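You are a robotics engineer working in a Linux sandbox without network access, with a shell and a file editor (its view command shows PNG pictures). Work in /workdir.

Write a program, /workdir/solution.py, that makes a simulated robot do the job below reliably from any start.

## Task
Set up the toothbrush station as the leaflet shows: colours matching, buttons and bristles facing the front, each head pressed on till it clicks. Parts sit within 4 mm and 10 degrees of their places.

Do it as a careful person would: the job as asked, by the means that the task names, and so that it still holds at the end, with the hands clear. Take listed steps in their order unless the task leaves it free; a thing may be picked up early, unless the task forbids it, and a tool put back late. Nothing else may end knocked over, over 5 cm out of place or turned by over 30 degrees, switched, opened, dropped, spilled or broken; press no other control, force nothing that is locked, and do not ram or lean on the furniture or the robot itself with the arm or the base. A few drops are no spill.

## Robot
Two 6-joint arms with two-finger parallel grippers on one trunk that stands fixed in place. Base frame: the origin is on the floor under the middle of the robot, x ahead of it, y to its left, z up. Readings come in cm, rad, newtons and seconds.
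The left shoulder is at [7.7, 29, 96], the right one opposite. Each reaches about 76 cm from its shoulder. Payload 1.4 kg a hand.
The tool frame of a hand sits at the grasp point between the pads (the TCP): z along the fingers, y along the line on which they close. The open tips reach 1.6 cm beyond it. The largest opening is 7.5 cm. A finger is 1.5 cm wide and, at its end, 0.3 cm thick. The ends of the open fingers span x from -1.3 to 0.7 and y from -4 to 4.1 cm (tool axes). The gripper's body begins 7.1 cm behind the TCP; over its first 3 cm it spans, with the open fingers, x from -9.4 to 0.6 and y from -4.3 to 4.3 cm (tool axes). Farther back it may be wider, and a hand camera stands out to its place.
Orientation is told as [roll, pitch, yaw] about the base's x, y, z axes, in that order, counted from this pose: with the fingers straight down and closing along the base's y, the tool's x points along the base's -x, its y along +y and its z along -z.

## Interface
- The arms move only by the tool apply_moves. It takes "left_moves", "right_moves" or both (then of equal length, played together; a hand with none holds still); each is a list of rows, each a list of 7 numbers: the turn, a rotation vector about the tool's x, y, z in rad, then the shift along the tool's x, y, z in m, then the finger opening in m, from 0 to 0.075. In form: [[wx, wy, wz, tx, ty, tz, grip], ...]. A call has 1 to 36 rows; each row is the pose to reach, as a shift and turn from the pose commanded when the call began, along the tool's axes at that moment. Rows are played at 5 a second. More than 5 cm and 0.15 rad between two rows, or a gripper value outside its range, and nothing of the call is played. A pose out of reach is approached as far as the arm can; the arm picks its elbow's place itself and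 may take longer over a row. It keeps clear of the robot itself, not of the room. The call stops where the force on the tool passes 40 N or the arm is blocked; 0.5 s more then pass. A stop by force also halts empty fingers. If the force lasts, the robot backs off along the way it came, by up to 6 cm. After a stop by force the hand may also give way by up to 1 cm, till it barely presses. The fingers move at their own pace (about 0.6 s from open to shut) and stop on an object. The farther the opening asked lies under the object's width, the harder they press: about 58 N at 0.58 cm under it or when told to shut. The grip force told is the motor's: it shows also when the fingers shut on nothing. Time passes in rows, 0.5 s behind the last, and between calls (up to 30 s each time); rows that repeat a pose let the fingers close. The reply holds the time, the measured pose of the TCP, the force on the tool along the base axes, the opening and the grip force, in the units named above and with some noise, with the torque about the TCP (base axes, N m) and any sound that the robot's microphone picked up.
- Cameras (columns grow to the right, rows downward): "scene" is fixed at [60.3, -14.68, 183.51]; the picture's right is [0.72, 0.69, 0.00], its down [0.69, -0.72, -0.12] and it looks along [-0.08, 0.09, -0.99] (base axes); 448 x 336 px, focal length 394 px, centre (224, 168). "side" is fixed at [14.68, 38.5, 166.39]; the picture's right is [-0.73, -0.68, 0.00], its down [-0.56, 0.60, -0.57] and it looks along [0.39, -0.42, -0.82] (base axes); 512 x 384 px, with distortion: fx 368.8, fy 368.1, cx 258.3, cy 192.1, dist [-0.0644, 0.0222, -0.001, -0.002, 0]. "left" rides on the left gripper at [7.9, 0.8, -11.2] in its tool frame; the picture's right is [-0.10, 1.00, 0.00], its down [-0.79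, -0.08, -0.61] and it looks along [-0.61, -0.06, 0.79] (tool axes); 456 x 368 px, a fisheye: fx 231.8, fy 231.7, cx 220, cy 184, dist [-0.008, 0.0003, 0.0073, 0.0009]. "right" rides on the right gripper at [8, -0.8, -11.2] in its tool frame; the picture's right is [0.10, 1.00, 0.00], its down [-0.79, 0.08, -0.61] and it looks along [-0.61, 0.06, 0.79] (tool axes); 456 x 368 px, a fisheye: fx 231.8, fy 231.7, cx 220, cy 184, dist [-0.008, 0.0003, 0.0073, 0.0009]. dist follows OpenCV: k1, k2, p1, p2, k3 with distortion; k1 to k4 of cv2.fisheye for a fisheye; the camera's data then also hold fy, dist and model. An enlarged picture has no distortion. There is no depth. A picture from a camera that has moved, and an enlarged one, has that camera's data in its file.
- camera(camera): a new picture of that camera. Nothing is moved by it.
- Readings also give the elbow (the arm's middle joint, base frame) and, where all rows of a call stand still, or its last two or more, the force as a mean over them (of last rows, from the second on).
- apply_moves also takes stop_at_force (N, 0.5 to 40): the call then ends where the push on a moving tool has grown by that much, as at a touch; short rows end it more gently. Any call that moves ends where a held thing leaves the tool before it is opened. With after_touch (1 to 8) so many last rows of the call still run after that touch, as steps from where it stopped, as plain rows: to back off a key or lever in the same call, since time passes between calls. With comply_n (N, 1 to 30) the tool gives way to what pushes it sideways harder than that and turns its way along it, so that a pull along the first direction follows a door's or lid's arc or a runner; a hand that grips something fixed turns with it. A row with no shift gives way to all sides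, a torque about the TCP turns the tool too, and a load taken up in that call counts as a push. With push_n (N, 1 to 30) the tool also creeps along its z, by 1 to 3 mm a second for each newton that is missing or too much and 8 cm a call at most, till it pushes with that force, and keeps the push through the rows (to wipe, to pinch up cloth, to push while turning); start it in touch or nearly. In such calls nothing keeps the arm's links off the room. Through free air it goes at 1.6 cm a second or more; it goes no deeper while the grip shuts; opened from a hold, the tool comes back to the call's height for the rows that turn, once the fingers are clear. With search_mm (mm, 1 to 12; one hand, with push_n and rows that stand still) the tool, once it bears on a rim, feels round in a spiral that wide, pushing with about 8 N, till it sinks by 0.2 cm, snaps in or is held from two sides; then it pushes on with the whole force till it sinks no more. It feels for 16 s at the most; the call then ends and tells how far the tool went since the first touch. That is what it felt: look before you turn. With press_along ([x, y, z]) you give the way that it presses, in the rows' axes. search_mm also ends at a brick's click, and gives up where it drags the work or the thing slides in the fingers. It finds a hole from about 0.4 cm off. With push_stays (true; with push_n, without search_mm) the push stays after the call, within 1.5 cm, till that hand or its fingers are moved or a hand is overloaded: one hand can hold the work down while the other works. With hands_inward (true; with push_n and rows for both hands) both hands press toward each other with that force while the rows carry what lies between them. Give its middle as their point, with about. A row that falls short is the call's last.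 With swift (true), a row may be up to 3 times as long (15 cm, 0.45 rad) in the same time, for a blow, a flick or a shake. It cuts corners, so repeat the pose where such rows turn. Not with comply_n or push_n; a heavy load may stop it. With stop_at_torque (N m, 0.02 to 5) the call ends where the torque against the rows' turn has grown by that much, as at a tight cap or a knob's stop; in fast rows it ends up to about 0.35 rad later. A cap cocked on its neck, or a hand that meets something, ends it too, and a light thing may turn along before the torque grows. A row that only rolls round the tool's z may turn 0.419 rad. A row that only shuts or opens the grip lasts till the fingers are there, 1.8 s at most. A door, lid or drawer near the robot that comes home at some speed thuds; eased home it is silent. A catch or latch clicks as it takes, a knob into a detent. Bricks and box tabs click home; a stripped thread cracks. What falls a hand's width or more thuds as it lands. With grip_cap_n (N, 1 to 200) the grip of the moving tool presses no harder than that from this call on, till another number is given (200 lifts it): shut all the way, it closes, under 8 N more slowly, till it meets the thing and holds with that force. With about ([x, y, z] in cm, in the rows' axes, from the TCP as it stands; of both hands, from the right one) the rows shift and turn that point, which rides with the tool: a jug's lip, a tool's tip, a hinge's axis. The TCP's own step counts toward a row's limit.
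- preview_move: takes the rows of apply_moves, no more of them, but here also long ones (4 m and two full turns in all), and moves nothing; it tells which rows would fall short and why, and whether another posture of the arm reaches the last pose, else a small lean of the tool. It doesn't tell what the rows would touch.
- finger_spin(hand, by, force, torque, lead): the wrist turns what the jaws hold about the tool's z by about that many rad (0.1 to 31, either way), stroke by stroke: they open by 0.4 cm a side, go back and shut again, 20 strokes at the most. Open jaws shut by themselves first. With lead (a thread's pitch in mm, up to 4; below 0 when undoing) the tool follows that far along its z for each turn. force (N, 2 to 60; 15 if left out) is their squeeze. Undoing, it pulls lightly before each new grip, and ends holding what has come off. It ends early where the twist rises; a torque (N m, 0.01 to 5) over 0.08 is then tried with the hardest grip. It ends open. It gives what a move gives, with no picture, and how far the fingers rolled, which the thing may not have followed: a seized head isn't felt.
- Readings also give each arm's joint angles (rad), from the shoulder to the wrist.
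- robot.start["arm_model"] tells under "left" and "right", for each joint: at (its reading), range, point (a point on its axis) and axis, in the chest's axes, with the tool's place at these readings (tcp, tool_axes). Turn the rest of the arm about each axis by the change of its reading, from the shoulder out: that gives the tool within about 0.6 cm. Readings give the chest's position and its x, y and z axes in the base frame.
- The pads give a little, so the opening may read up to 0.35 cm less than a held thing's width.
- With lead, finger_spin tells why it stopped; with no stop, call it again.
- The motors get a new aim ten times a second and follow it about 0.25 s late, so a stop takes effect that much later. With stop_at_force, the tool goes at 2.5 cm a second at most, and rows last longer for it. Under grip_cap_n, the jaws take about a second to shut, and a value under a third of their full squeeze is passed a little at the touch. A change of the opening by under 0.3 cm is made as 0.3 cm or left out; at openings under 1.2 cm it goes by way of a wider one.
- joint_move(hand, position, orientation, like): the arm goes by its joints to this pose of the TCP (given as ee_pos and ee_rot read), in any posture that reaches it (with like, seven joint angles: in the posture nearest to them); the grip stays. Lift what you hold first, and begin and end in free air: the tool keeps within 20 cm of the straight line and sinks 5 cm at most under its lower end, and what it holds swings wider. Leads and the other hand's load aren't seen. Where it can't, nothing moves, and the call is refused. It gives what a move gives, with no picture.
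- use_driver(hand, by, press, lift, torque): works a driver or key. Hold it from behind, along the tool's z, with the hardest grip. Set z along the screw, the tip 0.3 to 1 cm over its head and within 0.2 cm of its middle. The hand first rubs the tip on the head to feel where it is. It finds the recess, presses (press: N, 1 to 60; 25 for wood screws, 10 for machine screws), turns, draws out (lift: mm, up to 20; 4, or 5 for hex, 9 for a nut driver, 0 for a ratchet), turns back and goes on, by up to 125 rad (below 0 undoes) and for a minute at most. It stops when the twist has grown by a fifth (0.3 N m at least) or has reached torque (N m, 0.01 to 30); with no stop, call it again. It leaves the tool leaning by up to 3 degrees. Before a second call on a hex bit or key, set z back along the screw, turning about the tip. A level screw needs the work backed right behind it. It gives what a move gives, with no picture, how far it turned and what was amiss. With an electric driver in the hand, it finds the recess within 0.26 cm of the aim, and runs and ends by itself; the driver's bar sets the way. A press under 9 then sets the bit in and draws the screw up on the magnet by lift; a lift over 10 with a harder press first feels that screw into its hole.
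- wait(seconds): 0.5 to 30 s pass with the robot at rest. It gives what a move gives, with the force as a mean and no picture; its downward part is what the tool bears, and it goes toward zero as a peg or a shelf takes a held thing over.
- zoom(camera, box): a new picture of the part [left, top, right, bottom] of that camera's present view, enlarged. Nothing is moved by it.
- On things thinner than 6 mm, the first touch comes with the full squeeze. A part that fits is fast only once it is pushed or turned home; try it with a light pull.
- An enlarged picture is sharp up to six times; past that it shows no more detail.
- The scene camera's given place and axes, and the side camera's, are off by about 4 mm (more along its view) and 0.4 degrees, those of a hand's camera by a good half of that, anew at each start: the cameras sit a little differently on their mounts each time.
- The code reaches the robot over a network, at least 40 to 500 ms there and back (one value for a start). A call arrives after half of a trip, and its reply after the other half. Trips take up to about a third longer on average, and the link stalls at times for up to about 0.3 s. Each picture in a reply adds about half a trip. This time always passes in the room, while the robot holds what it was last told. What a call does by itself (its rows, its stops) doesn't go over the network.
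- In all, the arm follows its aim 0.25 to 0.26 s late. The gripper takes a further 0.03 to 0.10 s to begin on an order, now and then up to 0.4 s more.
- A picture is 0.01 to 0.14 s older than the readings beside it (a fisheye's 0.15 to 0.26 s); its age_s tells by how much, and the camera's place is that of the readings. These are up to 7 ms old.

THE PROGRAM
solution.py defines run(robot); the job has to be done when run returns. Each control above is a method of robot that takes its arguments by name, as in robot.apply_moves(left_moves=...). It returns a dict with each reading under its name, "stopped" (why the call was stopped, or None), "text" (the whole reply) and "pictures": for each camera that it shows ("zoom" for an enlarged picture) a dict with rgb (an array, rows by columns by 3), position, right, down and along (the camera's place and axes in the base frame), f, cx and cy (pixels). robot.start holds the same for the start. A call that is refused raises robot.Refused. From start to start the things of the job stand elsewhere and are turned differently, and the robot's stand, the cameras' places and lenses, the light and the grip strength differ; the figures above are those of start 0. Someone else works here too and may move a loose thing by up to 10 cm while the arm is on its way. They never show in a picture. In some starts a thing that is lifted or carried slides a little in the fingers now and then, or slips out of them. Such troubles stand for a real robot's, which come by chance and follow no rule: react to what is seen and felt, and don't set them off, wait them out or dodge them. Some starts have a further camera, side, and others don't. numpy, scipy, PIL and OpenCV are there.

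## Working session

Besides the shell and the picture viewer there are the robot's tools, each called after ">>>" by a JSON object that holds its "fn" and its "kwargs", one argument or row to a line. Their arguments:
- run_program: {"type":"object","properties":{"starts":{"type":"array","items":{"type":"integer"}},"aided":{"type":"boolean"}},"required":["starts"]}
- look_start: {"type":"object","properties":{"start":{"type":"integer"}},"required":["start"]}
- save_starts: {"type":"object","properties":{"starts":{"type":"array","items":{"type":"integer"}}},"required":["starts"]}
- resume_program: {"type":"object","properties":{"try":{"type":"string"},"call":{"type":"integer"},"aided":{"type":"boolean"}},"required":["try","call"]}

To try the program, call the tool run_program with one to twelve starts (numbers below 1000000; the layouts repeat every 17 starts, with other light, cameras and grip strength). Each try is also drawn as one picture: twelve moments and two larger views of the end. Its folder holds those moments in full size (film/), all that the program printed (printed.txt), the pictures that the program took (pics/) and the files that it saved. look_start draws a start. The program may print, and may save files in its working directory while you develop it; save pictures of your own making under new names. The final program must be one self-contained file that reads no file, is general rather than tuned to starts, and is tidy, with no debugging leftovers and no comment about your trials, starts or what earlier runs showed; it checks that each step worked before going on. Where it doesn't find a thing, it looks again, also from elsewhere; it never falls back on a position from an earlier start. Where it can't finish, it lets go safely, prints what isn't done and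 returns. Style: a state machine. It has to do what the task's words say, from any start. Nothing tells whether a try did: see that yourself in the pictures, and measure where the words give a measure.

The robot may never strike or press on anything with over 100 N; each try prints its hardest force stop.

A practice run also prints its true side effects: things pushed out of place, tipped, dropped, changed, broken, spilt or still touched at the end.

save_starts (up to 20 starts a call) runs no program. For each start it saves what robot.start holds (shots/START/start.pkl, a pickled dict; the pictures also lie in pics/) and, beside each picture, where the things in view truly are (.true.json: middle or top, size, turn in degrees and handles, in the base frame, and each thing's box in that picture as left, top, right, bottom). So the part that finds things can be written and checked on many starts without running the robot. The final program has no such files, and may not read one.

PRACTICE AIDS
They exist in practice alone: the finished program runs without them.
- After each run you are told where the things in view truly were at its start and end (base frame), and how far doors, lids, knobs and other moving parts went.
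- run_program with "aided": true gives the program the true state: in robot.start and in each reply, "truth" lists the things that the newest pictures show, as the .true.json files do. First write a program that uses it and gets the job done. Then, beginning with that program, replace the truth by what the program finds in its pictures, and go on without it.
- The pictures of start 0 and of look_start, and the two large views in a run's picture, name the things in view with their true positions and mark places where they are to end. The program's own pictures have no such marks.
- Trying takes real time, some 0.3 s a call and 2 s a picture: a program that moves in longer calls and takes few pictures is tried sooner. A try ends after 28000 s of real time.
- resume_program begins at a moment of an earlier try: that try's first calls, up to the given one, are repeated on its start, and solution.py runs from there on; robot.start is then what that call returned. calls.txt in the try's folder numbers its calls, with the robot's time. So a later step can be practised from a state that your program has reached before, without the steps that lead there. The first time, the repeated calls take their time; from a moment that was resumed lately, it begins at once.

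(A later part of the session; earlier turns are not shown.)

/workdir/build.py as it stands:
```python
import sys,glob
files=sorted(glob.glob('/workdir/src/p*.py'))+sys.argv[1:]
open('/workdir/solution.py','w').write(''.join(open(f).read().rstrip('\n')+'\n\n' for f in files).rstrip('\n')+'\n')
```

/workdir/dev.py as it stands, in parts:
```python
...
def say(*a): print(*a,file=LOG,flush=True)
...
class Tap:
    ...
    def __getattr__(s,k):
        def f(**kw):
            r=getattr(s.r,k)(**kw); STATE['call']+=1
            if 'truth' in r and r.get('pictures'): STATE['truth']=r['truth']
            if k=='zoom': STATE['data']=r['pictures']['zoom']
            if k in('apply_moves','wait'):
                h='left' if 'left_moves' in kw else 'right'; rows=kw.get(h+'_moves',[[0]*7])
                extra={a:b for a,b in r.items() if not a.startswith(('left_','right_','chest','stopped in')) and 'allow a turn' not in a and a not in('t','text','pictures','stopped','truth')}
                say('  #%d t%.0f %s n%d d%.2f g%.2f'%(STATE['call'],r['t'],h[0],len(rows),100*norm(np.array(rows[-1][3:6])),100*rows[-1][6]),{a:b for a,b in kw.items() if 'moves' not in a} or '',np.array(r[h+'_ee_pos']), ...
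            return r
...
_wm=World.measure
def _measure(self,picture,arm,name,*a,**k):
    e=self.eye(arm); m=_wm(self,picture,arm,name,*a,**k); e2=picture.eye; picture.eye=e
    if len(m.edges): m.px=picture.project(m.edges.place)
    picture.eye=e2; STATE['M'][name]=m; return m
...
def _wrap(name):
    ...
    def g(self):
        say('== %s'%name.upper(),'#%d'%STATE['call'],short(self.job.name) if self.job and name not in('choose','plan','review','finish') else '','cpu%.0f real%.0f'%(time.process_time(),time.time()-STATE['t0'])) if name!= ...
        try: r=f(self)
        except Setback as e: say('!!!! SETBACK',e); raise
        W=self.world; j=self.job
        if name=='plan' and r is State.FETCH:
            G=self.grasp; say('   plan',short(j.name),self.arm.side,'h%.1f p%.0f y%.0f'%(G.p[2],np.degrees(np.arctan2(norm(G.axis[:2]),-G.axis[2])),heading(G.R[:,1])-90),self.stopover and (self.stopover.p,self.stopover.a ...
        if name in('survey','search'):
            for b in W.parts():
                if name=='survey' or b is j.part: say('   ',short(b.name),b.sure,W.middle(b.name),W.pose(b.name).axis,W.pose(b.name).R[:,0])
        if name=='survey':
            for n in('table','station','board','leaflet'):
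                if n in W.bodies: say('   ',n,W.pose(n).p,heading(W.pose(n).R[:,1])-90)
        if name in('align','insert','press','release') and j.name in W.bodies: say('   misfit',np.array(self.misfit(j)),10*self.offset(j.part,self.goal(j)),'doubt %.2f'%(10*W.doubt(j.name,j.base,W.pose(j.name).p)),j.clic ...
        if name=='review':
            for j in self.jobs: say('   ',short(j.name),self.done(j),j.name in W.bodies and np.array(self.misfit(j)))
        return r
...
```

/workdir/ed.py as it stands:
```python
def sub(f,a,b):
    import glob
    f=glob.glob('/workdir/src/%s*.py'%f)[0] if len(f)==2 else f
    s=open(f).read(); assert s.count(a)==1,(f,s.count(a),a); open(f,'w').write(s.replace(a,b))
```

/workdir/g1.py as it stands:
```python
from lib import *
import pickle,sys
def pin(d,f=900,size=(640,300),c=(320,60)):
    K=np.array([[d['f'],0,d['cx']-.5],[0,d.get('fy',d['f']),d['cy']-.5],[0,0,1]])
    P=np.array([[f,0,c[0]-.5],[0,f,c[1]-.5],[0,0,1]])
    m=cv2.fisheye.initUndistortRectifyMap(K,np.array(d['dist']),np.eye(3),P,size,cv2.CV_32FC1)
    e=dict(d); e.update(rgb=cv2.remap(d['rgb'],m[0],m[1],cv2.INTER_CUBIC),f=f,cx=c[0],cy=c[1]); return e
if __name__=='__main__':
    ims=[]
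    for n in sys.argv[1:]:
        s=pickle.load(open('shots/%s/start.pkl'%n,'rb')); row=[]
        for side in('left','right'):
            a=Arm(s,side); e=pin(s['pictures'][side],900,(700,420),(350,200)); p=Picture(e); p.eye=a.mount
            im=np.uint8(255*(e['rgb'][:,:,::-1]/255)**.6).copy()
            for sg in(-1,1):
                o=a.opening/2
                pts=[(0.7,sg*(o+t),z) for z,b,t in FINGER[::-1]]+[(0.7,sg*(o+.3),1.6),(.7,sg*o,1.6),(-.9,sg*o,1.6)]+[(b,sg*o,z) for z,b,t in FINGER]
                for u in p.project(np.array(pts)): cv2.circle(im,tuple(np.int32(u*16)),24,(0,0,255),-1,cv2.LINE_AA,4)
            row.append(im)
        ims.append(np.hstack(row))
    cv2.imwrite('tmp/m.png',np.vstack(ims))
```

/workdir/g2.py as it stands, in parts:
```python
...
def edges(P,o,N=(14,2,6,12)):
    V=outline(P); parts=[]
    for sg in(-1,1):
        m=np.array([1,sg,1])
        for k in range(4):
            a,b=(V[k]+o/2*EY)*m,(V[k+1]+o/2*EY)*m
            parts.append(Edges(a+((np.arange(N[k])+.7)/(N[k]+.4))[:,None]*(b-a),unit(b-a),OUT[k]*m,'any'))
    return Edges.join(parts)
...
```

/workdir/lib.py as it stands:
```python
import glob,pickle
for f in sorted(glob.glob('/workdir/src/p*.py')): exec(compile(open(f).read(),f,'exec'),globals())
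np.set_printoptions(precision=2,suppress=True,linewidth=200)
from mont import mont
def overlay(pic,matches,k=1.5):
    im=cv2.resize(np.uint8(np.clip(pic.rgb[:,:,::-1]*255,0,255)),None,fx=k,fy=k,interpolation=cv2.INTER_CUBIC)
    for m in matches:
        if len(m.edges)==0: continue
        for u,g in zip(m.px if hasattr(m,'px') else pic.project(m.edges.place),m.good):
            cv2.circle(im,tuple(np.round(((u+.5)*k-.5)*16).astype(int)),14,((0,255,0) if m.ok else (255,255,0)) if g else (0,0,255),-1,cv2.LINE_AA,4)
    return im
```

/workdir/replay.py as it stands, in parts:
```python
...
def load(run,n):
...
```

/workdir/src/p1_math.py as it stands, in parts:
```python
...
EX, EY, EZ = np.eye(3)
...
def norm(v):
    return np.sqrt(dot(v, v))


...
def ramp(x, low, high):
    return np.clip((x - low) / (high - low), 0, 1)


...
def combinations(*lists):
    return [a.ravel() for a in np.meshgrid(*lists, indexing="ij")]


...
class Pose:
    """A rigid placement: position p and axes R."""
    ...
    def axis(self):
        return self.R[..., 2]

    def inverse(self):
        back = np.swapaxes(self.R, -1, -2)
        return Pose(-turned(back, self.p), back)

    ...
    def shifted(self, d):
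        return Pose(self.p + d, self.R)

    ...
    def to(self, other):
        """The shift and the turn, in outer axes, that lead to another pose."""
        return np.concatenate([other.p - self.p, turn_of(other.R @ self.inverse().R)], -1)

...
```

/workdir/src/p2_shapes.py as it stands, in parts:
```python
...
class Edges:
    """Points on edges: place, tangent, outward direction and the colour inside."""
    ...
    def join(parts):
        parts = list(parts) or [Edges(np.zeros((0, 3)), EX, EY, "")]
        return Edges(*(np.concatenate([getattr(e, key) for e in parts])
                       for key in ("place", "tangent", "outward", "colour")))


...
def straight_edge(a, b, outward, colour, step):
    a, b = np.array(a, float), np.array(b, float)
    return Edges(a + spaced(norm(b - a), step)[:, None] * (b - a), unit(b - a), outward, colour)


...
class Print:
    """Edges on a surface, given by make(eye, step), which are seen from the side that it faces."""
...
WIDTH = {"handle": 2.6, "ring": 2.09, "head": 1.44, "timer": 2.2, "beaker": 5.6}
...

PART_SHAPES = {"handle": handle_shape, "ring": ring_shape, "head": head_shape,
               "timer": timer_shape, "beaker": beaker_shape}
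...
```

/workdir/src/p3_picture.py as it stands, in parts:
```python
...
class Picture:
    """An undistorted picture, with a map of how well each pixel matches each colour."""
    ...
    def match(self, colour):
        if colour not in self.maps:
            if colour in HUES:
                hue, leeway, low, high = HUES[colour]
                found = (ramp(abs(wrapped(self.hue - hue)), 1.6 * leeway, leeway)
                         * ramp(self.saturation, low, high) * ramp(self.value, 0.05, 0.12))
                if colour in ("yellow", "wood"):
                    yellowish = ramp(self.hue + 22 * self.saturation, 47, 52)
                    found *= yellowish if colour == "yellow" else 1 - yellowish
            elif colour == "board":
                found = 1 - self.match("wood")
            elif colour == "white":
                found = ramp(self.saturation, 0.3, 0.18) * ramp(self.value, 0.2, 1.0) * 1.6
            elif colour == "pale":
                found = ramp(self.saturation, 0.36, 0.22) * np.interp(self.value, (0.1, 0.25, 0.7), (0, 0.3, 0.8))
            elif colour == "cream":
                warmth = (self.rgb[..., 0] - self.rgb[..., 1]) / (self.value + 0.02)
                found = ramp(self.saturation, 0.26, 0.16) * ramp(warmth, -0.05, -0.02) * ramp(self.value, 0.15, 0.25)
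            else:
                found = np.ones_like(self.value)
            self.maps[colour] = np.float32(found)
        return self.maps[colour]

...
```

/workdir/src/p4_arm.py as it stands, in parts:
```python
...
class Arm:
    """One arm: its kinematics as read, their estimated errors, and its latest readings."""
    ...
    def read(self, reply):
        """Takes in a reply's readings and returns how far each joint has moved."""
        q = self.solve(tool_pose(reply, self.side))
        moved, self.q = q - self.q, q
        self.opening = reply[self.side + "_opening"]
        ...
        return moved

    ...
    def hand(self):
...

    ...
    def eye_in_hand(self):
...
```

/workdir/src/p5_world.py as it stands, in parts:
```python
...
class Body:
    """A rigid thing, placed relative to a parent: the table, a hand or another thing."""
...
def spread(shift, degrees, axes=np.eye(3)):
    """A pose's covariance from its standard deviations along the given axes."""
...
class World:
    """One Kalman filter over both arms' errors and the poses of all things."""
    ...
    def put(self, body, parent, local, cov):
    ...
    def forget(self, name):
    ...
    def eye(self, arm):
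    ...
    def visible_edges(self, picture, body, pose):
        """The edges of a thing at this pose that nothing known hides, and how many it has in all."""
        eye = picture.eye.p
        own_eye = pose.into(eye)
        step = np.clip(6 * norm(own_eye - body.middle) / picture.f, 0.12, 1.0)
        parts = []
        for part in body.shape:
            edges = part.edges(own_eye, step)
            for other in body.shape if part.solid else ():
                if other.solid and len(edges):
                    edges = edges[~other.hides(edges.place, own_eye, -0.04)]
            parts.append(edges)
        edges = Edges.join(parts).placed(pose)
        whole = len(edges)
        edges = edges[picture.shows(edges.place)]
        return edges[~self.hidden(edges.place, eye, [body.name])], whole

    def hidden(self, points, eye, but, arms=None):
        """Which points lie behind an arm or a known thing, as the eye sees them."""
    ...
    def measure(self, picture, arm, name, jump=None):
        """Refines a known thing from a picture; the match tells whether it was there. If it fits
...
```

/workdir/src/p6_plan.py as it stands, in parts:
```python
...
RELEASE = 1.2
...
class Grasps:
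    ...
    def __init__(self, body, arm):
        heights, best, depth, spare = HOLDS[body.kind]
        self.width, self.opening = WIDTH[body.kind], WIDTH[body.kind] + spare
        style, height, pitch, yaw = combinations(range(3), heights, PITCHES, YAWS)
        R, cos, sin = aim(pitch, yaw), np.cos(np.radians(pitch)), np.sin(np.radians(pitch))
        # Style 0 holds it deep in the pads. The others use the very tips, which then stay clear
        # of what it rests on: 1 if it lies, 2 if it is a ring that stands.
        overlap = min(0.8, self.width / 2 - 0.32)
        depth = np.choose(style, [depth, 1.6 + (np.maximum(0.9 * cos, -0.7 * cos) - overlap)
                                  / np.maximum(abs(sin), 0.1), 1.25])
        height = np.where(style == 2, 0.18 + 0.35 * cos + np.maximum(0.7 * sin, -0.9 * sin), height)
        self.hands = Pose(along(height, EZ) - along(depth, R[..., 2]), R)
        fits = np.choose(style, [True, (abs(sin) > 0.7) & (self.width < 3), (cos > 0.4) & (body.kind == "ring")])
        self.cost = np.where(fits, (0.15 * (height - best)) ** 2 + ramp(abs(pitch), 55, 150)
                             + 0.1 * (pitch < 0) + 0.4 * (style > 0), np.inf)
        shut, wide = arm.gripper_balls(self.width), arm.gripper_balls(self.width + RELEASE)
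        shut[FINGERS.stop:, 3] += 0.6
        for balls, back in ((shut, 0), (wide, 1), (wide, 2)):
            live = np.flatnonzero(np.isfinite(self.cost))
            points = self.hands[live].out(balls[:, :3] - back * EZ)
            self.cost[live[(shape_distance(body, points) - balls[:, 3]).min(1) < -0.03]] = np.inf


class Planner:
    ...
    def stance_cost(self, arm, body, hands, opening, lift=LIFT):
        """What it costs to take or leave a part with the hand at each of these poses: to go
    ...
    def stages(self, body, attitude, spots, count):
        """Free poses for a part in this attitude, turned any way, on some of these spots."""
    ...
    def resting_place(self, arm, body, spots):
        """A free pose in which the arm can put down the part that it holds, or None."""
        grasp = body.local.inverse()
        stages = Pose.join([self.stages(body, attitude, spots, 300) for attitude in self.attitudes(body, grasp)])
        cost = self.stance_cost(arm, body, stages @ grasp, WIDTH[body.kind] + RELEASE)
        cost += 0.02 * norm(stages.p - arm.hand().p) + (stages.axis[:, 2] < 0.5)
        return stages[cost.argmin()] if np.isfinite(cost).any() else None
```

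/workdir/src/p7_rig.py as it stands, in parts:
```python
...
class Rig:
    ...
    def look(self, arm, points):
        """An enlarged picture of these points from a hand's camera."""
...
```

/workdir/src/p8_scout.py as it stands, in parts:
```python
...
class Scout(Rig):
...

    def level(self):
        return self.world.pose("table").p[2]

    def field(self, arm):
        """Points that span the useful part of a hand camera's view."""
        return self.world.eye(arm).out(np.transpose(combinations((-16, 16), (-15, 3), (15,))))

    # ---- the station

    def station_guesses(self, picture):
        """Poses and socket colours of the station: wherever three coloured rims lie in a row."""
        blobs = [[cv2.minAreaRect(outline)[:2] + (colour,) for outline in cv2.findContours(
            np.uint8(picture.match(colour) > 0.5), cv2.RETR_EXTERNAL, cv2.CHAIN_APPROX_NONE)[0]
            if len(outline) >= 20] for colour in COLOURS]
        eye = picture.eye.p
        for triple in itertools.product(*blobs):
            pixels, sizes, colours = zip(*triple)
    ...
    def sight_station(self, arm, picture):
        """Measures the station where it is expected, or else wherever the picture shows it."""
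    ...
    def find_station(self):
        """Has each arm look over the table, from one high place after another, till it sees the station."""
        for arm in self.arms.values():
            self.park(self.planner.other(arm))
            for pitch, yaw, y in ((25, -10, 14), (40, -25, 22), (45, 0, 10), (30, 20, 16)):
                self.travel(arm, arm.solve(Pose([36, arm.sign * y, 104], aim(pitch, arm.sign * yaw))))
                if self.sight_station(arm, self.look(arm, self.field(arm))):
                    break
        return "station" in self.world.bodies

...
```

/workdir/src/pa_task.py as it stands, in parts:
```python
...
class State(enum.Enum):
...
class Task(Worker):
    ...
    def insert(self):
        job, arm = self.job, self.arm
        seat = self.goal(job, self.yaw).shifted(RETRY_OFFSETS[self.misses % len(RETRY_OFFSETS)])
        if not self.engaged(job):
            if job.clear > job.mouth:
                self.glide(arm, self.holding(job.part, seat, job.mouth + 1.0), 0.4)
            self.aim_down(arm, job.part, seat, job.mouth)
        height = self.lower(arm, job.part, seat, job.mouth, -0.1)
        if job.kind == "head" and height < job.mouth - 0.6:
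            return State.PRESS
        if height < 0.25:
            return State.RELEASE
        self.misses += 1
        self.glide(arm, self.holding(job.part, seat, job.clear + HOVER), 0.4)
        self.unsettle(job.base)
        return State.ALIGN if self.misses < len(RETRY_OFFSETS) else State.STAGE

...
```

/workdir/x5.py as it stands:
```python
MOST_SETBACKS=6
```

View /workdir/tmp/m.png

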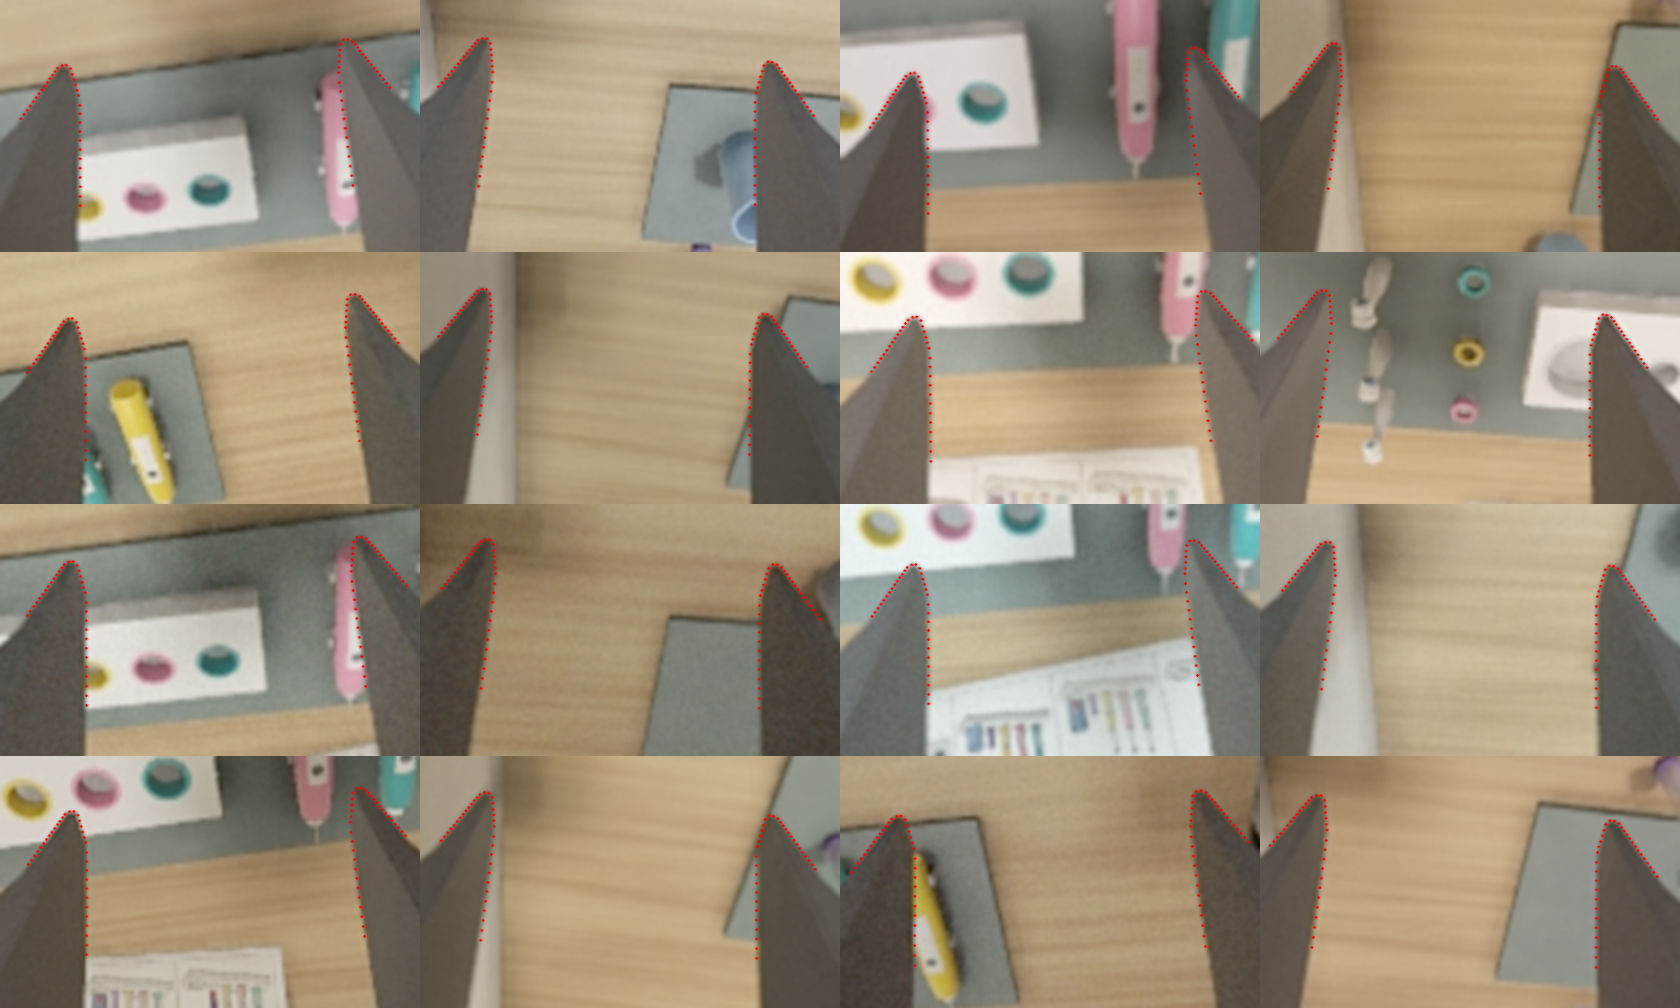

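```bash
cd /workdir; cat > tmp/e1.py <<'EOF'
from ed import sub
sub('p2','''PART_SHAPES = {''','''def fingers_shape(opening):
    """The outline of the fingers' ends as the hand's own camera sees them, in the tool's axes."""
    corners = np.array([(0.6, 0.68, -1), (0.52, 0.28, 1.6), (0.52, 0, 1.6), (-0.65, 0, 1.6), (-2.67, 0, -1)])
    corners, outward = corners + opening / 2 * EY, (EY, EZ, -EY, -EY)

    def outline(_, step):
        return Edges.join(straight_edge(a * mirror, b * mirror, out * mirror, "dark", step)
                          for a, b, out in zip(corners, corners[1:], outward) for mirror in ((1, 1, 1), (1, -1, 1)))
    return [Print(outline, -EZ)]


PART_SHAPES = {''')
sub('p3','''            elif colour == "white":''','''            elif colour == "dark":
                found = ramp(-np.log10(self.value + 0.01), 0.1, 1.1)
            elif colour == "white":''')
sub('p5','''        return edges[~self.hidden(edges.place, eye, [body.name])], whole''','''        arms = [] if body.kind == "fingers" else None
        return edges[~self.hidden(edges.place, eye, [body.name], arms)], whole''')
sub('p8','''    # ---- the station
''','''    def sight_fingers(self, arm):
        """Learns how a camera sits on its hand from where it shows the fingers."""
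        fingers = Body("fingers", "fingers", fingers_shape(arm.opening))
        picture = self.look(arm, arm.hand().out(np.transpose(combinations((-3, 1), (-5, 5), (-1, 2.5)))))
        self.world.put(fingers, arm.side, Pose(), spread(0.03, 0.1))
        match = self.world.measure(picture, arm, "fingers")
        self.world.forget("fingers")
        return match.clear

    # ---- the station
''')
sub('p8','''                if self.sight_station(arm, self.look(arm, self.field(arm))):
                    break''','''                if self.sight_fingers(arm) & self.sight_station(arm, self.look(arm, self.field(arm))):
                    break''')
sub('p6','''        height = np.where(style == 2, 0.18 + 0.35 * cos + np.maximum(0.7 * sin, -0.9 * sin), height)
''','''        if body.kind == "ring":
            height = np.where(style == 2, 0.3, -0.1) + (1.6 - depth) * abs(cos) + np.maximum(0.5 * sin, -0.7 * sin)
            height = np.where(style == 1, best, height)
''')
sub('p6','''        cost = self.stance_cost(arm, body, stages @ grasp, WIDTH[body.kind] + RELEASE)
        cost += 0.02 * norm(stages.p - arm.hand().p) + (stages.axis[:, 2] < 0.5)
        return stages[cost.argmin()] if np.isfinite(cost).any() else None''','''        for gap in (0, 0.5, 1.0, 2.0):
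            cost = self.stance_cost(arm, body, stages.shifted(gap * EZ) @ grasp, WIDTH[body.kind] + RELEASE)
            cost += 0.02 * norm(stages.p - arm.hand().p) + (stages.axis[:, 2] < 0.5)
            if np.isfinite(cost).any():
                return stages[cost.argmin()]
        return None''')
sub('pa','''        if height < 0.25:
            return State.RELEASE''','''        if height < 0.5:
            return State.RELEASE''')
EOF
python3 - <<'EOF'
exec(open('/workdir/tmp/e1.py').read())
EOF
cat > g3.py <<'EOF'
from g1 import *
for n in range(17):
    s=pickle.load(open('shots/%s/start.pkl'%n,'rb')); o=''
    for side in('left','right'):
        a=Arm(s,side); W=World({side:a}); p=Picture(pin(s['pictures'][side],560,(456,456),(228,200)),a.gains)
        b=Body('fingers','fingers',fingers_shape(a.opening)); W.put(b,side,Pose(),spread(.03,.1)); m=W.measure(p,a,'fingers')
        o+=' %s %.2f/%.1f/%d %s'%(m.clear,m.quality,m.surprise,len(m.edges),(a.eye_in_hand()@a.mount.inverse()).p)
    print(n,o)
EOF
python3 g3.py
```

```text
0  True 0.86/1.1/100 [0.05 0.14 0.02] True 0.93/0.8/100 [0.07 0.09 0.06]
1  True 0.73/1.9/92 [ 0.4  -0.09  0.17] True 0.82/2.5/98 [ 0.18 -0.05 -0.28]
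2  True 0.97/0.8/96 [ 0.15 -0.08  0.05] True 0.98/1.3/100 [ 0.1   0.21 -0.16]
3  True 0.91/1.6/102 [-0.02 -0.29  0.23] True 0.86/1.2/100 [ 0.14  0.19 -0.14]
4  True 0.97/0.7/102 [-0.08 -0.12  0.1 ] True 0.98/1.0/95 [-0.15 -0.01  0.18]
5  True 0.85/1.3/98 [ 0.23 -0.04 -0.23] True 0.97/0.4/100 [-0.01 -0.06 -0.03]
6  True 0.90/1.1/100 [-0.16 -0.07  0.04] True 0.88/0.6/100 [-0.01 -0.1  -0.01]
7  True 1.00/3.2/102 [-0.49  0.01  0.66] True 0.99/1.6/102 [-0.07  0.12  0.42]
8  True 0.95/0.4/100 [-0.01 -0.01  0.07] True 0.98/1.9/102 [-0.37 -0.07  0.21]
9  False 0.60/0.9/95 [-0.12  0.09  0.14] True 0.98/1.6/102 [-0.32 -0.06  0.01]
10  True 0.98/1.8/98 [ 0.26  0.24 -0.23] True 0.87/1.3/100 [-0.27 -0.    0.1 ]
11  True 0.83/2.3/88 [ 0.07  0.49 -0.2 ] True 0.95/2.4/103 [-0.15 -0.07  0.64]
12  True 0.96/1.6/97 [ 0.09 -0.32 -0.09] True 0.99/1.5/97 [-0.28 -0.1  -0.13]
13  True 0.83/0.9/89 [ 0.01 -0.07 -0.01] True 0.98/1.3/100 [-0.25 -0.09 -0.17]
14  True 0.83/1.0/98 [-0.03 -0.05  0.28] True 0.93/1.3/102 [-0.2  -0.08  0.22]
15  True 0.75/1.0/99 [ 0.14  0.07 -0.01] True 0.93/1.4/102 [ 0.22 -0.02  0.3 ]
16  True 0.75/1.1/96 [-0.03  0.15  0.11] True 0.91/0.8/89 [ 0.04 -0.01 -0.21]
```

```bash
cd /workdir; python3 - <<'EOF'
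from ed import sub
sub('p6','np.where(style == 2, 0.3, -0.1) + (1.6 - depth) * abs(cos) + np.maximum(0.5 * sin, -0.7 * sin)','np.where(style == 2, 0.18, -0.1) + (1.6 - depth) * abs(cos) + np.maximum(0.7 * sin, -0.9 * sin)')
sub('dev.py',"e=self.eye(arm); m=_wm(self,picture,arm,name,*a,**k);","e=self.eye(arm); m=_wm(self,picture,arm,name,*a,**k); name=='fingers' and say('fingers',arm.side,'%.2f/%.1f/%d'%(m.quality,m.surprise,len(m.edges)),(arm.eye_in_hand()@arm.mount.inverse()).p);")
sub('dev.py',"        if name=='review':","        if name=='fetch': say('   held',(j.part.local.inverse()).p,'planned',self.grasp.p,np.degrees(self.grasp.to(j.part.local.inverse())[3:]))\n        if name=='review':")
sub('dev.py',"else '',extra or '')","else '',extra or '',('TEXT '+r['text'][-200:].replace('\\n',' | ')) if 'click' in r['text'] or 'thud' in r['text'] else '')")
EOF
python3 build.py dev.py x5.py
```

```text
(no output)
```

>>> {"fn": "run_program", "kwargs": {
  "starts": [9,5]
}}

```text
start 9: the program ran to its end; ended at 1284 s after 719 calls; force stops 0; side effects: none; picture: runs/018_start9/film.png
truly, at the start (base frame, cm): toothbrush handle middle [48.0, 26.4, 77.0], turned -90.0 degrees; name ring middle [42.0, -19.5, 76.5], turned -90.0 degrees; toothbrush handle middle [48.0, 20.2, 77.0], turned -90.0 degrees; name ring middle [54.0, -19.5, 76.5], turned -90.0 degrees; toothbrush handle middle [48.0, 32.6, 77.0], turned -90.0 degrees; name ring middle [48.0, -19.5, 76.5], turned -90.0 degrees; sand timer middle [60.3, -21.7, 78.3], turned -4.0 degrees; rinsing beaker middle [38.6, -32.1, 79.6], turned 14.0 degrees; brush head middle [53.8, -26.0, 78.9], turned -80.0 degrees; brush head middle [47.8, -26.0, 78.9], turned -98.0 degrees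; brush head middle [41.8, -26.0, 78.9], turned -86.0 degrees; toothbrush station middle [47.0, -1.0, 76.7], turned -90.0 degrees; toothbrush board middle [48.0, -1.0, 75.4], turned -90.0 degrees
truly, at the end (base frame, cm): toothbrush handle middle [47.8, 9.5, 84.3], turned 44.0 degrees; name ring middle [47.8, 9.5, 90.1], turned 24.0 degrees; toothbrush handle middle [47.7, 4.3, 84.3], turned -91.0 degrees; name ring middle [47.7, 4.3, 90.1], turned -55.0 degrees; toothbrush handle middle [47.7, -0.9, 84.3], turned -91.0 degrees; name ring middle [47.7, -0.9, 90.1], turned -22.0 degrees; sand timer middle [60.3, -21.7, 78.3], turned -4.0 degrees; rinsing beaker middle [38.7, -32.1, 79.6], turned 14.0 degrees; brush head middle [53.9, -26.0, 78.9], turned -80.0 degrees; brush head middle [47.5, 4.3, 94.8], turned -87.0 degrees; brush head middle [47.9, 9.3, 94.2], turned 37.0 degrees; bathroom door middle [0.0, 66.9, 99.9], turned to 0.0 degrees (shut 0.0, open 100.0)
truly, parts that move: bathroom door turns from 0 (shut) to 100 (open) degrees: 0 at the start, 0 to 0 on the way, 0 at the end
Setback: the teal handle has shifted
Setback: the teal handle has shifted
Setback: the head for the teal handle has shifted
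Setback: the head for the teal handle has shifted
Setback: a move of the right arm was refused: row 1 steps farther than a row can; nothing moved
Setback: the head for the pink handle is not where it was
Not done: head for the teal handle, head for the pink handle, head for the yellow handle, timer, beaker

start 5: the program ran to its end; ended at 545 s after 288 calls; force stops 0; side effects: none; picture: runs/018_start5/film.png
truly, at the start (base frame, cm): toothbrush handle middle [43.0, 36.4, 77.0], turned -90.0 degrees; name ring middle [37.0, -9.5, 76.5], turned -90.0 degrees; toothbrush handle middle [43.0, 30.2, 77.0], turned -90.0 degrees; name ring middle [49.0, -9.5, 76.5], turned -90.0 degrees; toothbrush handle middle [43.0, 42.6, 77.0], turned -90.0 degrees; name ring middle [43.0, -9.5, 76.5], turned -90.0 degrees; sand timer middle [29.3, -24.0, 78.3], turned 11.0 degrees; rinsing beaker middle [36.8, -23.9, 79.6], turned 150.0 degrees; brush head middle [48.8, -16.0, 78.9], turned -80.0 degrees; brush head middle [42.8, -16.0, 78.9], turned -98.0 degrees; brush head middle [36.8, -16.0, 78.9], turned -86.0 degrees; toothbrush station middle [42.0, 9.0, 76.7], turned -90.0 degrees; toothbrush board middle [43.0, 9.0, 75.4], turned -90.0 degrees; toothbrush leaflet middle [69.9, 21.3, 87.3], turned -80.0 degrees
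truly, at the end (base frame, cm): toothbrush handle middle [42.7, 19.5, 84.3], turned -93.0 degrees; name ring middle [42.7, 19.4, 90.1], turned -99.0 degrees; toothbrush handle middle [42.6, 14.2, 84.3], turned -91.0 degrees; name ring middle [49.0, -9.5, 76.5], turned -90.0 degrees; toothbrush handle middle [42.7, 9.1, 84.3], turned -90.0 degrees; name ring middle [42.7, 9.0, 90.1], turned -163.0 degrees; sand timer middle [29.3, -24.0, 78.3], turned 11.0 degrees; rinsing beaker middle [36.8, -23.9, 79.6], turned 150.0 degrees; brush head middle [48.8, -16.0, 78.9], turned -80.0 degrees; brush head middle [42.8, -16.0, 78.9], turned -98.0 degrees; brush head middle [36.8, -16.0, 78.9], turned -86.0 degrees; toothbrush station middle [42.0, 9.0, 76.7], turned -90.0 degrees
Not done: ring for the pink handle, head for the teal handle, head for the pink handle, head for the yellow handle, timer, beaker
```

```bash
cd /workdir; ls runs | tail -3
```

```text
017_start9
018_start5
018_start9
```

```bash
cd /workdir; grep -n "fingers" runs/018_start9/log.txt | head -5; awk '/plan ring-t/,0' runs/018_start9/log.txt | grep -v "^  #\|^      off" | cut -c1-190 | head -150
```

```text
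4:fingers left 1.00/0.8/102 [-0.11  0.08  0.13]
8:fingers right 0.98/1.6/102 [-0.32 -0.07  0.01]
   plan ring-t left h1.6 p35 y-170 None
== FETCH #201 ring-t cpu96 real289
v065 #204 l f1506 hand 0.09 0.12 *ring-t:1.00/1/62 head-t:0.93/0/27 head-p:0.93/2/29 ring-t d[-0.18  0.1   0.46]
v066 #207 l f1345 hand 0.31 0.21 *ring-t:0.87/4/61 head-p:0.85/2/48 ring-t d[-0.05  0.03  0.12]
v067 #213 l f1529 hand 0.24 0.30 *ring-t:0.74/1/35 head-t:1.00/4/17 head-p:1.00/1/17 ring-t d[ 1.17 -3.57  2.52]
   held [1.01 0.17 1.22] planned [0.56 0.1  1.61] [0.09 1.88 0.13]
== CARRY #213 ring-t cpu98 real301
== ALIGN #215 ring-t cpu99 real308
v068 #216 l f804 hand 0.19 0.22 station:0.97/2/89 board:1.00/2/54 *tH:0.98/2/105 *ring-t:0.78/1/36 beaker:0.82/2/49 pH:0.98/1/60 yH:0.95/1/20 timer:0.90/2/40 ring-p:1.00/0/20 head-t:0.84/3/5
v069 #217 r f1169 hand 0.25 0.19 *tH:0.95/2/94 *ring-t:1.00/1/12 pH:0.94/1/52 ring-t d[-0.6   3.26  1.56] tH d[ 0.01  0.01 -0.  ]
v070 #219 l f903 hand 0.07 0.11 station:0.96/1/72 board:1.00/1/48 *tH:0.94/1/108 *ring-t:0.74/1/35 beaker:0.84/2/19 pH:1.00/1/65 yH:0.77/1/22 timer:0.93/1/42 ring-p:1.00/1/23 head-t:0.83/2/6
v071 #220 r f1323 hand 0.07 0.07 *tH:0.93/1/106 *ring-t:1.00/2/15 pH:1.00/0/33 ring-t d[-0.07 -0.05 -0.2 ] tH d[0.02 0.02 0.01]
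   misfit [0.31 3.85 0.27 0.  ] [ 1.83 -2.46 38.55] doubt 0.37 False True
== INSERT #220 ring-t cpu102 real316
   misfit [0.24 3.94 0.66 0.  ] [-2.42  0.17 39.38] doubt 1.00 False True
== ALIGN #231 ring-t cpu102 real327
v072 #232 l f934 hand 0.17 0.19 station:0.91/3/66 board:1.00/0/43 *tH:0.98/1/108 *ring-t:0.75/3/36 beaker:1.00/1/14 pH:0.98/1/63 yH:0.62/0/34 timer:0.84/2/44 ring-p:1.00/1/24 head-t:0.87/2/6
v073 #233 r f1323 hand 0.03 0.05 *tH:0.92/1/106 *ring-t:1.00/2/14 pH:1.00/0/33 ring-t d[ 0.17 -0.12  0.19] tH d[ 0.11 -0.05 -0.  ]
   misfit [0.33 3.95 1.44 0.  ] [-2.75 -1.85 39.48] doubt 0.42 False True
== INSERT #233 ring-t cpu103 real330
   misfit [0.28 0.28 0.68 0.  ] [ 1.69 -2.21  2.83] doubt 0.68 False True
== RELEASE #244 ring-t cpu103 real339
v074 #248 l f1094 hand 0.07 0.12 station:1.00/1/52 board:1.00/1/56 *tH:0.99/2/89 *ring-t:1.00/2/38 pH:0.94/1/85 yH:0.90/1/58 timer:0.85/1/40 ring-p:0.92/1/12 head-t:0.88/1/34 head-y:0.86/2/6
v075 #249 r f1495 hand 0.04 0.03 *tH:0.97/2/78 *ring-t:0.97/0/37 pH:1.00/1/21 ring-t d[-0.04  0.18  0.08] tH d[-0.07  0.23 -0.01]
   misfit [0.03 0.   0.25 0.  ] [0.31 0.12 0.03] doubt 0.23 False True
== PLAN #249  cpu105 real344
   plan ring-y right h1.6 p25 y-120 None
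== FETCH #249 ring-y cpu105 real345
v076 #252 r f1500 hand 0.12 0.06 *ring-y:1.00/2/64 ring-p:1.00/1/17 ring-y d[-0.   -0.04  0.02]
v077 #255 r f1242 hand 0.14 0.11 *ring-y:0.97/2/62 ring-p:0.95/1/39 ring-y d[ 0.   -0.    0.05]
v078 #261 r f1506 hand 0.02 0.04 *ring-y:0.94/1/32 timer:0.44/1/36 ring-y d[0.01 0.23 0.33]
   held [0.3  0.53 1.53] planned [0.21 0.37 1.65] [ 0.39  0.06 -0.07]
== CARRY #261 ring-y cpu107 real355
== ALIGN #263 ring-y cpu107 real359
v079 #264 r f941 hand 0.17 0.17 station:1.00/2/31 board:1.00/1/32 *yH:0.94/0/120 *ring-y:1.00/1/33 tH:0.70/1/30 pH:0.91/1/65 ring-t:1.00/1/5 ring-y d[-0.44 -2.04 -0.36] yH d[ 0.01 -0.01 -0.0
v080 #265 l f1277 hand 0.17 0.17 *yH:0.96/2/96 *ring-y:0.00/0/0 pH:1.00/1/21 ring-y d[ 0.   -0.01  0.  ] yH d[-0.   -0.04 -0.02]
   misfit [0.17 4.08 0.24 0.  ] [ 1.36 -1.04 40.84] doubt 1.08 False True
== INSERT #265 ring-y cpu108 real362
   misfit [0.35 0.01 1.05 0.  ] [2.33 2.64 0.14] doubt 1.14 False True
== RELEASE #290 ring-y cpu108 real377
v081 #294 r f1158 hand 0.03 0.14 station:1.00/0/14 board:1.00/1/38 *yH:0.97/1/92 *ring-y:0.87/1/38 tH:0.52/2/21 pH:1.00/1/56 ring-y d[-0.64 -0.32  0.21] yH d[-0.45 -0.26 -0.01]
v082 #295 l f1509 hand 0.05 0.05 *yH:0.96/1/79 *ring-y:1.00/1/37 pH:1.00/1/14 ring-y d[ 0.09  0.37 -0.37] yH d[ 0.04  0.18 -0.03]
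   misfit [ 0.02 -0.01  0.14  0.  ] [-0.09  0.15 -0.11] doubt 0.25 False True
== PLAN #295  cpu109 real382
   plan ring-p right h1.6 p30 y-120 None
== FETCH #295 ring-p cpu110 real383
v083 #298 r f1495 hand 0.13 0.10 board:1.00/1/15 *ring-p:0.95/2/62 timer:0.10/2/20 ring-p d[ 0.01 -0.07 -0.06]
v084 #301 r f1242 hand 0.08 0.05 *ring-p:1.00/1/62 timer:0.12/2/17 ring-p d[ 0.   -0.02 -0.01]
v085 #307 r f1506 hand 0.09 0.12 board:1.00/2/13 *ring-p:1.00/1/31 ring-p d[-0.52  0.05 -0.41]
   held [0.27 0.46 1.6 ] planned [0.25 0.43 1.64] [ 1.32 -0.35 -0.04]
== CARRY #307 ring-p cpu111 real392
== ALIGN #309 ring-p cpu111 real396
v086 #310 r f975 hand 0.08 0.10 *pH:0.96/1/110 *ring-p:1.00/1/33 tH:0.95/1/101 ring-t:0.95/1/21 ring-p d[-0.16 -0.89 -0.3 ] pH d[0.   0.01 0.01]
v087 #311 l f1267 hand 0.12 0.18 *pH:0.94/2/98 *ring-p:1.00/2/18 tH:0.95/0/39 yH:1.00/1/58 ring-t:0.94/1/16 ring-y:1.00/1/17 ring-p d[ 1.29  1.28 -1.02] pH d[-0.01 -0.01  0.01]
v088 #313 r f1018 hand 0.06 0.11 *pH:0.94/1/120 *ring-p:1.00/1/32 tH:0.93/1/108 ring-t:0.96/1/23 ring-p d[-0.43  0.34  0.05] pH d[0.   0.   0.01]
v089 #314 l f1360 hand 0.04 0.04 *pH:0.95/1/104 *ring-p:1.00/1/16 tH:1.00/1/15 yH:1.00/1/67 ring-t:1.00/0/18 ring-y:1.00/1/17 ring-p d[-0.04 -0.06  0.09] pH d[ 0. -0. -0.]
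   misfit [0.13 3.89 0.51 0.  ] [ 0.76  1.03 38.87] doubt 0.27 False True
== INSERT #314 ring-p cpu113 real402
   misfit [0.08 0.04 0.11 0.  ] [ 0.32 -0.7   0.39] doubt 0.70 False True
== RELEASE #324 ring-p cpu113 real408
v090 #328 r f1329 hand 0.03 0.06 *pH:0.99/1/80 *ring-p:1.00/1/37 tH:0.99/1/68 ring-t:0.88/0/8 ring-p d[-0.19 -0.15  0.31] pH d[-0.28  0.02 -0.01]
v091 #329 l f1503 hand 0.02 0.02 *pH:0.99/1/80 *ring-p:1.00/2/36 yH:0.98/2/59 ring-t:0.94/1/16 ring-y:1.00/2/18 ring-p d[ 0.47  0.58 -0.42] pH d[ 0.26  0.33 -0.01]
   misfit [ 0.03 -0.01  0.09  0.  ] [ 0.28  0.1  -0.09] doubt 0.24 False True
== PLAN #329  cpu114 real413
   plan head-t left h3.0 p55 y-40 None
== FETCH #329 head-t cpu117 real416
v092 #332 l f757 hand 0.20 0.19 board:1.00/1/27 *head-t:0.83/2/155 beaker:0.93/3/42 head-p:0.87/4/53 head-y:0.85/2/65 head-t d[-0.07 -0.02 -0.04]
v093 #335 l f622 hand 0.12 0.12 *head-t:0.72/2/146 beaker:0.72/4/32 head-p:0.89/1/35 head-y:0.82/2/68 head-t d[ 0.06  0.01 -0.1 ]
v094 #340 l f684 hand 0.26 0.26 board:1.00/3/22 *head-t:0.82/3/67 beaker:0.68/2/56 head-p:0.84/3/108 head-y:0.82/1/65 head-t d[-0.57 -0.02 -2.98]
   held [-1.11  0.85  2.99] planned [-1.09  0.92  3.  ] [ 0.2  -0.6   2.66]
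== CARRY #340 head-t cpu119 real428
== ALIGN #342 head-t cpu119 real435
v095 #343 l f505 hand 0.13 0.11 *tH:1.00/1/29 *head-t:0.77/3/52 pH:0.95/3/41 yH:0.91/1/43 ring-t:0.92/2/24 ring-p:1.00/2/18 ring-y:0.94/2/17 head-t d[-1.35  0.99  1.51] tH d[0.01 0.02 0.01]
v096 #344 r f928 hand 0.13 0.09 board:1.00/1/23 *tH:0.96/1/28 *head-t:0.91/5/105 ring-t:1.00/0/23 head-t d[ 2.29 -1.76 -0.39] tH d[-0.02 -0.03 -0.01]
v097 #346 l f542 hand 0.03 0.14 *tH:1.00/1/33 *head-t:0.60/2/57 pH:0.94/3/47 yH:1.00/2/40 ring-t:1.00/1/26 ring-p:1.00/1/21 ring-y:0.87/2/15 head-t d[-0.75 -0.04 -0.14] tH d[-0.02 -0.01  0.0
v098 #347 r f1005 hand 0.03 0.02 board:1.00/0/23 *tH:1.00/1/31 *head-t:0.93/2/112 ring-t:1.00/0/24 head-t d[ 0.25 -0.18  0.01] tH d[ 0.01 -0.01 -0.  ]
   misfit [0.31 2.96 0.85 0.96] [ 1.82 -2.45 29.61] doubt 0.29 False True
== INSERT #347 head-t cpu122 real443
   misfit [0.1  3.19 0.26 0.08] [-0.14  1.05 31.85] doubt 0.98 False True
== ALIGN #358 head-t cpu122 real454
v099 #359 l f541 hand 0.07 0.26 *tH:1.00/2/32 *head-t:0.69/3/58 pH:0.98/2/49 yH:0.97/2/37 ring-t:0.92/1/24 ring-p:1.00/2/18 ring-y:0.93/2/15 head-y:0.75/2/28 head-t d[ 0.12  0.93 -0.48] tH d
v100 #360 r f987 hand 0.03 0.04 board:1.00/1/22 *tH:0.90/1/31 *head-t:0.91/2/109 ring-t:1.00/3/24 head-t d[ 0.23 -0.12 -0.05] tH d[-0.33  0.36 -0.  ]
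   misfit [0.18 3.15 0.35 0.43] [ 1.34  1.24 31.52] doubt 0.31 False True
== INSERT #360 head-t cpu123 real458
   misfit [0.47 1.29 1.17 0.35] [ 3.69 -2.91 12.9 ] doubt 0.61 False True
== PRESS #370 head-t cpu123 real468
   misfit [1.   0.66 3.25 0.57] [ 8.3  -5.6   6.58] doubt 0.73 False True
== RELEASE #398 head-t cpu124 real500
v101 #402 l f768 hand 0.08 0.16 *tH:0.95/1/21 *head-t:0.84/4/167 pH:0.98/3/54 yH:1.00/1/37 ring-t:0.86/1/29 ring-p:1.00/1/23 ring-y:0.79/1/14 head-t d[0.38 0.67 2.81] tH d[0.01 0.02 0.02]
v102 #403 r f1233 hand 0.03 0.04 board:1.00/0/23 *tH:0.93/0/14 *head-t:0.85/2/177 ring-t:0.93/2/27 head-t d[ 0.04 -0.05 -0.19] tH d[-0.25  0.27  0.  ]
   misfit [0.02 0.92 0.51 6.  ] [0.15 0.04 9.17] doubt 0.25 False True
== PLAN #403  cpu125 real506
   plan head-t left h2.5 p30 y20 None
== FETCH #403 head-t cpu126 real507
v103 #406 l f793 hand 0.14 0.12 *head-t:0.83/3/178 ring-t:0.92/2/25 ring-p:1.00/1/12 head-t d[-0.11 -0.23 -0.1 ]
v104 #409 l f588 hand 0.15 0.24 *head-t:0.60/2/169 ring-t:0.95/6/22 ring-p:0.93/4/14 head-t d[ 0.01 -0.43 -0.08]
   held [-0.28 -0.1   2.59] planned [-0.28 -0.1   2.52] [-0.01  0.01 -0.08]
== INSERT #414 head-t cpu128 real519
   misfit [0.4  0.57 1.5  0.05] [ 3.93 -0.9   5.71] doubt 1.04 False True
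== PRESS #431 head-t cpu128 real538
   misfit [ 0.81 -0.28  2.46  0.14] [ 7.76 -2.25 -2.75] doubt 1.08 False True
== RELEASE #446 head-t cpu128 real561
v105 #450 l f919 hand 0.08 0.07 *tH:0.00/0/0 *head-t:0.86/2/197 ring-t:0.96/2/28 head-t d[4.71 0.9  2.45] tH d[ 0.37 -0.47  0.  ]
   misfit [ 0.03 -0.    6.86  2.54] [ 0.28 -0.17 -0.04] doubt 1.02 False True
== PLAN #450  cpu129 real567
   plan head-t left h2.5 p35 y10 None
== FETCH #450 head-t cpu130 real568
v106 #452 l f777 hand 0.16 0.19 *head-t:0.89/4/171 tH:1.00/1/13 ring-t:0.92/1/24 ring-p:1.00/2/15 head-t d[-1.84 -0.42  0.53]
v107 #455 l f586 hand 0.10 0.05 *head-t:0.84/2/167 pH:1.00/1/15 ring-t:0.95/1/21 ring-p:0.93/1/15 head-t d[-0.27 -0.13  0.2 ]
   held [-0.26 -0.05  2.71] planned [-0.34 -0.06  2.49] [ 0.05 -0.35 -0.25]
== INSERT #460 head-t cpu132 real579
   misfit [0.09 0.05 0.35 0.32] [-0.69 -0.63  0.51] doubt 1.11 False True
== PRESS #461 head-t cpu132 real581
   misfit [ 0.71 -0.14  2.17  0.3 ] [ 7.07 -0.98 -1.42] doubt 1.11 False True
== RELEASE #475 head-t cpu132 real601
v108 #479 l f871 hand 0.13 0.13 *tH:0.00/0/0 *head-t:0.67/3/183 ring-t:0.92/1/25 head-t d[ 1.04 -0.57  1.3 ] tH d[ 0.77 -0.48  0.  ]
   misfit [ 0.04 -0.01  0.32  0.29] [ 0.41 -0.08 -0.13] doubt 0.40 False True
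== PLAN #479  cpu133 real607
   plan head-t left h2.5 p25 y-20 None
== FETCH #479 head-t cpu134 real608
v109 #481 l f814 hand 0.15 0.13 *head-t:0.83/4/184 tH:1.00/1/14 pH:1.00/1/50 ring-t:0.91/2/23 ring-p:0.95/1/19 head-t d[0.84 0.39 0.55]
v110 #484 l f606 hand 0.08 0.12 *head-t:0.84/2/177 pH:0.98/2/58 ring-t:0.95/1/22 ring-p:1.00/1/25 head-t d[-0.51  0.07  0.32]
   held [-0.3   0.11  2.55] planned [-0.24  0.09  2.54] [ 0.04  0.11 -0.09]
== INSERT #489 head-t cpu136 real618
   misfit [0.12 0.12 0.03 0.1 ] [ 1.1  -0.53  1.24] doubt 0.94 False True
== PRESS #490 head-t cpu136 real620
   misfit [ 0.75 -0.18  2.38  0.11] [ 6.52 -3.72 -1.84] doubt 0.96 False True
== RELEASE #504 head-t cpu136 real641
v111 #508 l f965 hand 0.17 0.17 *tH:0.00/0/0 *head-t:0.86/5/196 pH:1.00/2/21 ring-t:0.89/1/28 ring-p:0.93/1/15 head-t d[ 0.12 -0.49  2.69] tH d[-0.47 -0.02  0.01]
   misfit [0.04 0.08 1.15 3.71] [-0.43 -0.01  0.85] doubt 0.39 False True
== PLAN #508  cpu137 real647
   plan head-t left h2.5 p25 y-20 None
== FETCH #508 head-t cpu138 real648
v112 #510 l f834 hand 0.11 0.12 *head-t:0.85/3/188 pH:0.99/1/67 ring-t:0.88/1/25 ring-p:1.00/0/28 head-t d[-0.09  0.26  0.08]
v113 #513 l f607 hand 0.09 0.08 *head-t:0.86/1/176 pH:0.98/1/55 ring-t:0.87/1/23 ring-p:0.96/1/24 head-t d[-0.18  0.09  0.14]
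   held [-0.26  0.1   2.43] planned [-0.24  0.09  2.54] [ 0.09  0.23 -0.11]
== INSERT #518 head-t cpu139 real658
   misfit [0.01 0.14 0.25 0.14] [-0.09 -0.08  1.39] doubt 0.95 False True
== PRESS #520 head-t cpu139 real660
   misfit [ 0.55 -0.14  1.56  0.03] [ 4.86 -2.51 -1.43] doubt 0.97 False True
== RELEASE #533 head-t cpu139 real679
v114 #537 l f979 hand 0.15 0.12 *tH:0.00/0/0 *head-t:0.89/5/194 pH:1.00/1/22 ring-t:0.93/2/28 ring-p:1.00/0/15 head-t d[ 0.72 -0.52  2.34] tH d[-0.22 -0.78  0.01]
   misfit [0.06 0.09 1.19 1.85] [-0.25  0.49  0.92] doubt 0.39 False True
== PLAN #537  cpu140 real683
   plan tH left h6.7 p50 y80 None
== FETCH #537 tH cpu142 real685
v115 #539 l f480 hand 0.20 0.39 station:0.99/3/114 board:1.00/3/40 *tH:0.62/3/155 pH:0.85/1/26 ring-t:0.62/4/32 head-t:0.14/1/163 tH d[ 2.12 -6.63 -0.04]
!!!! SETBACK the teal handle has shifted
== RECOVER #539 tH cpu146 real692
== SEARCH #542 head-t cpu146 real695
```

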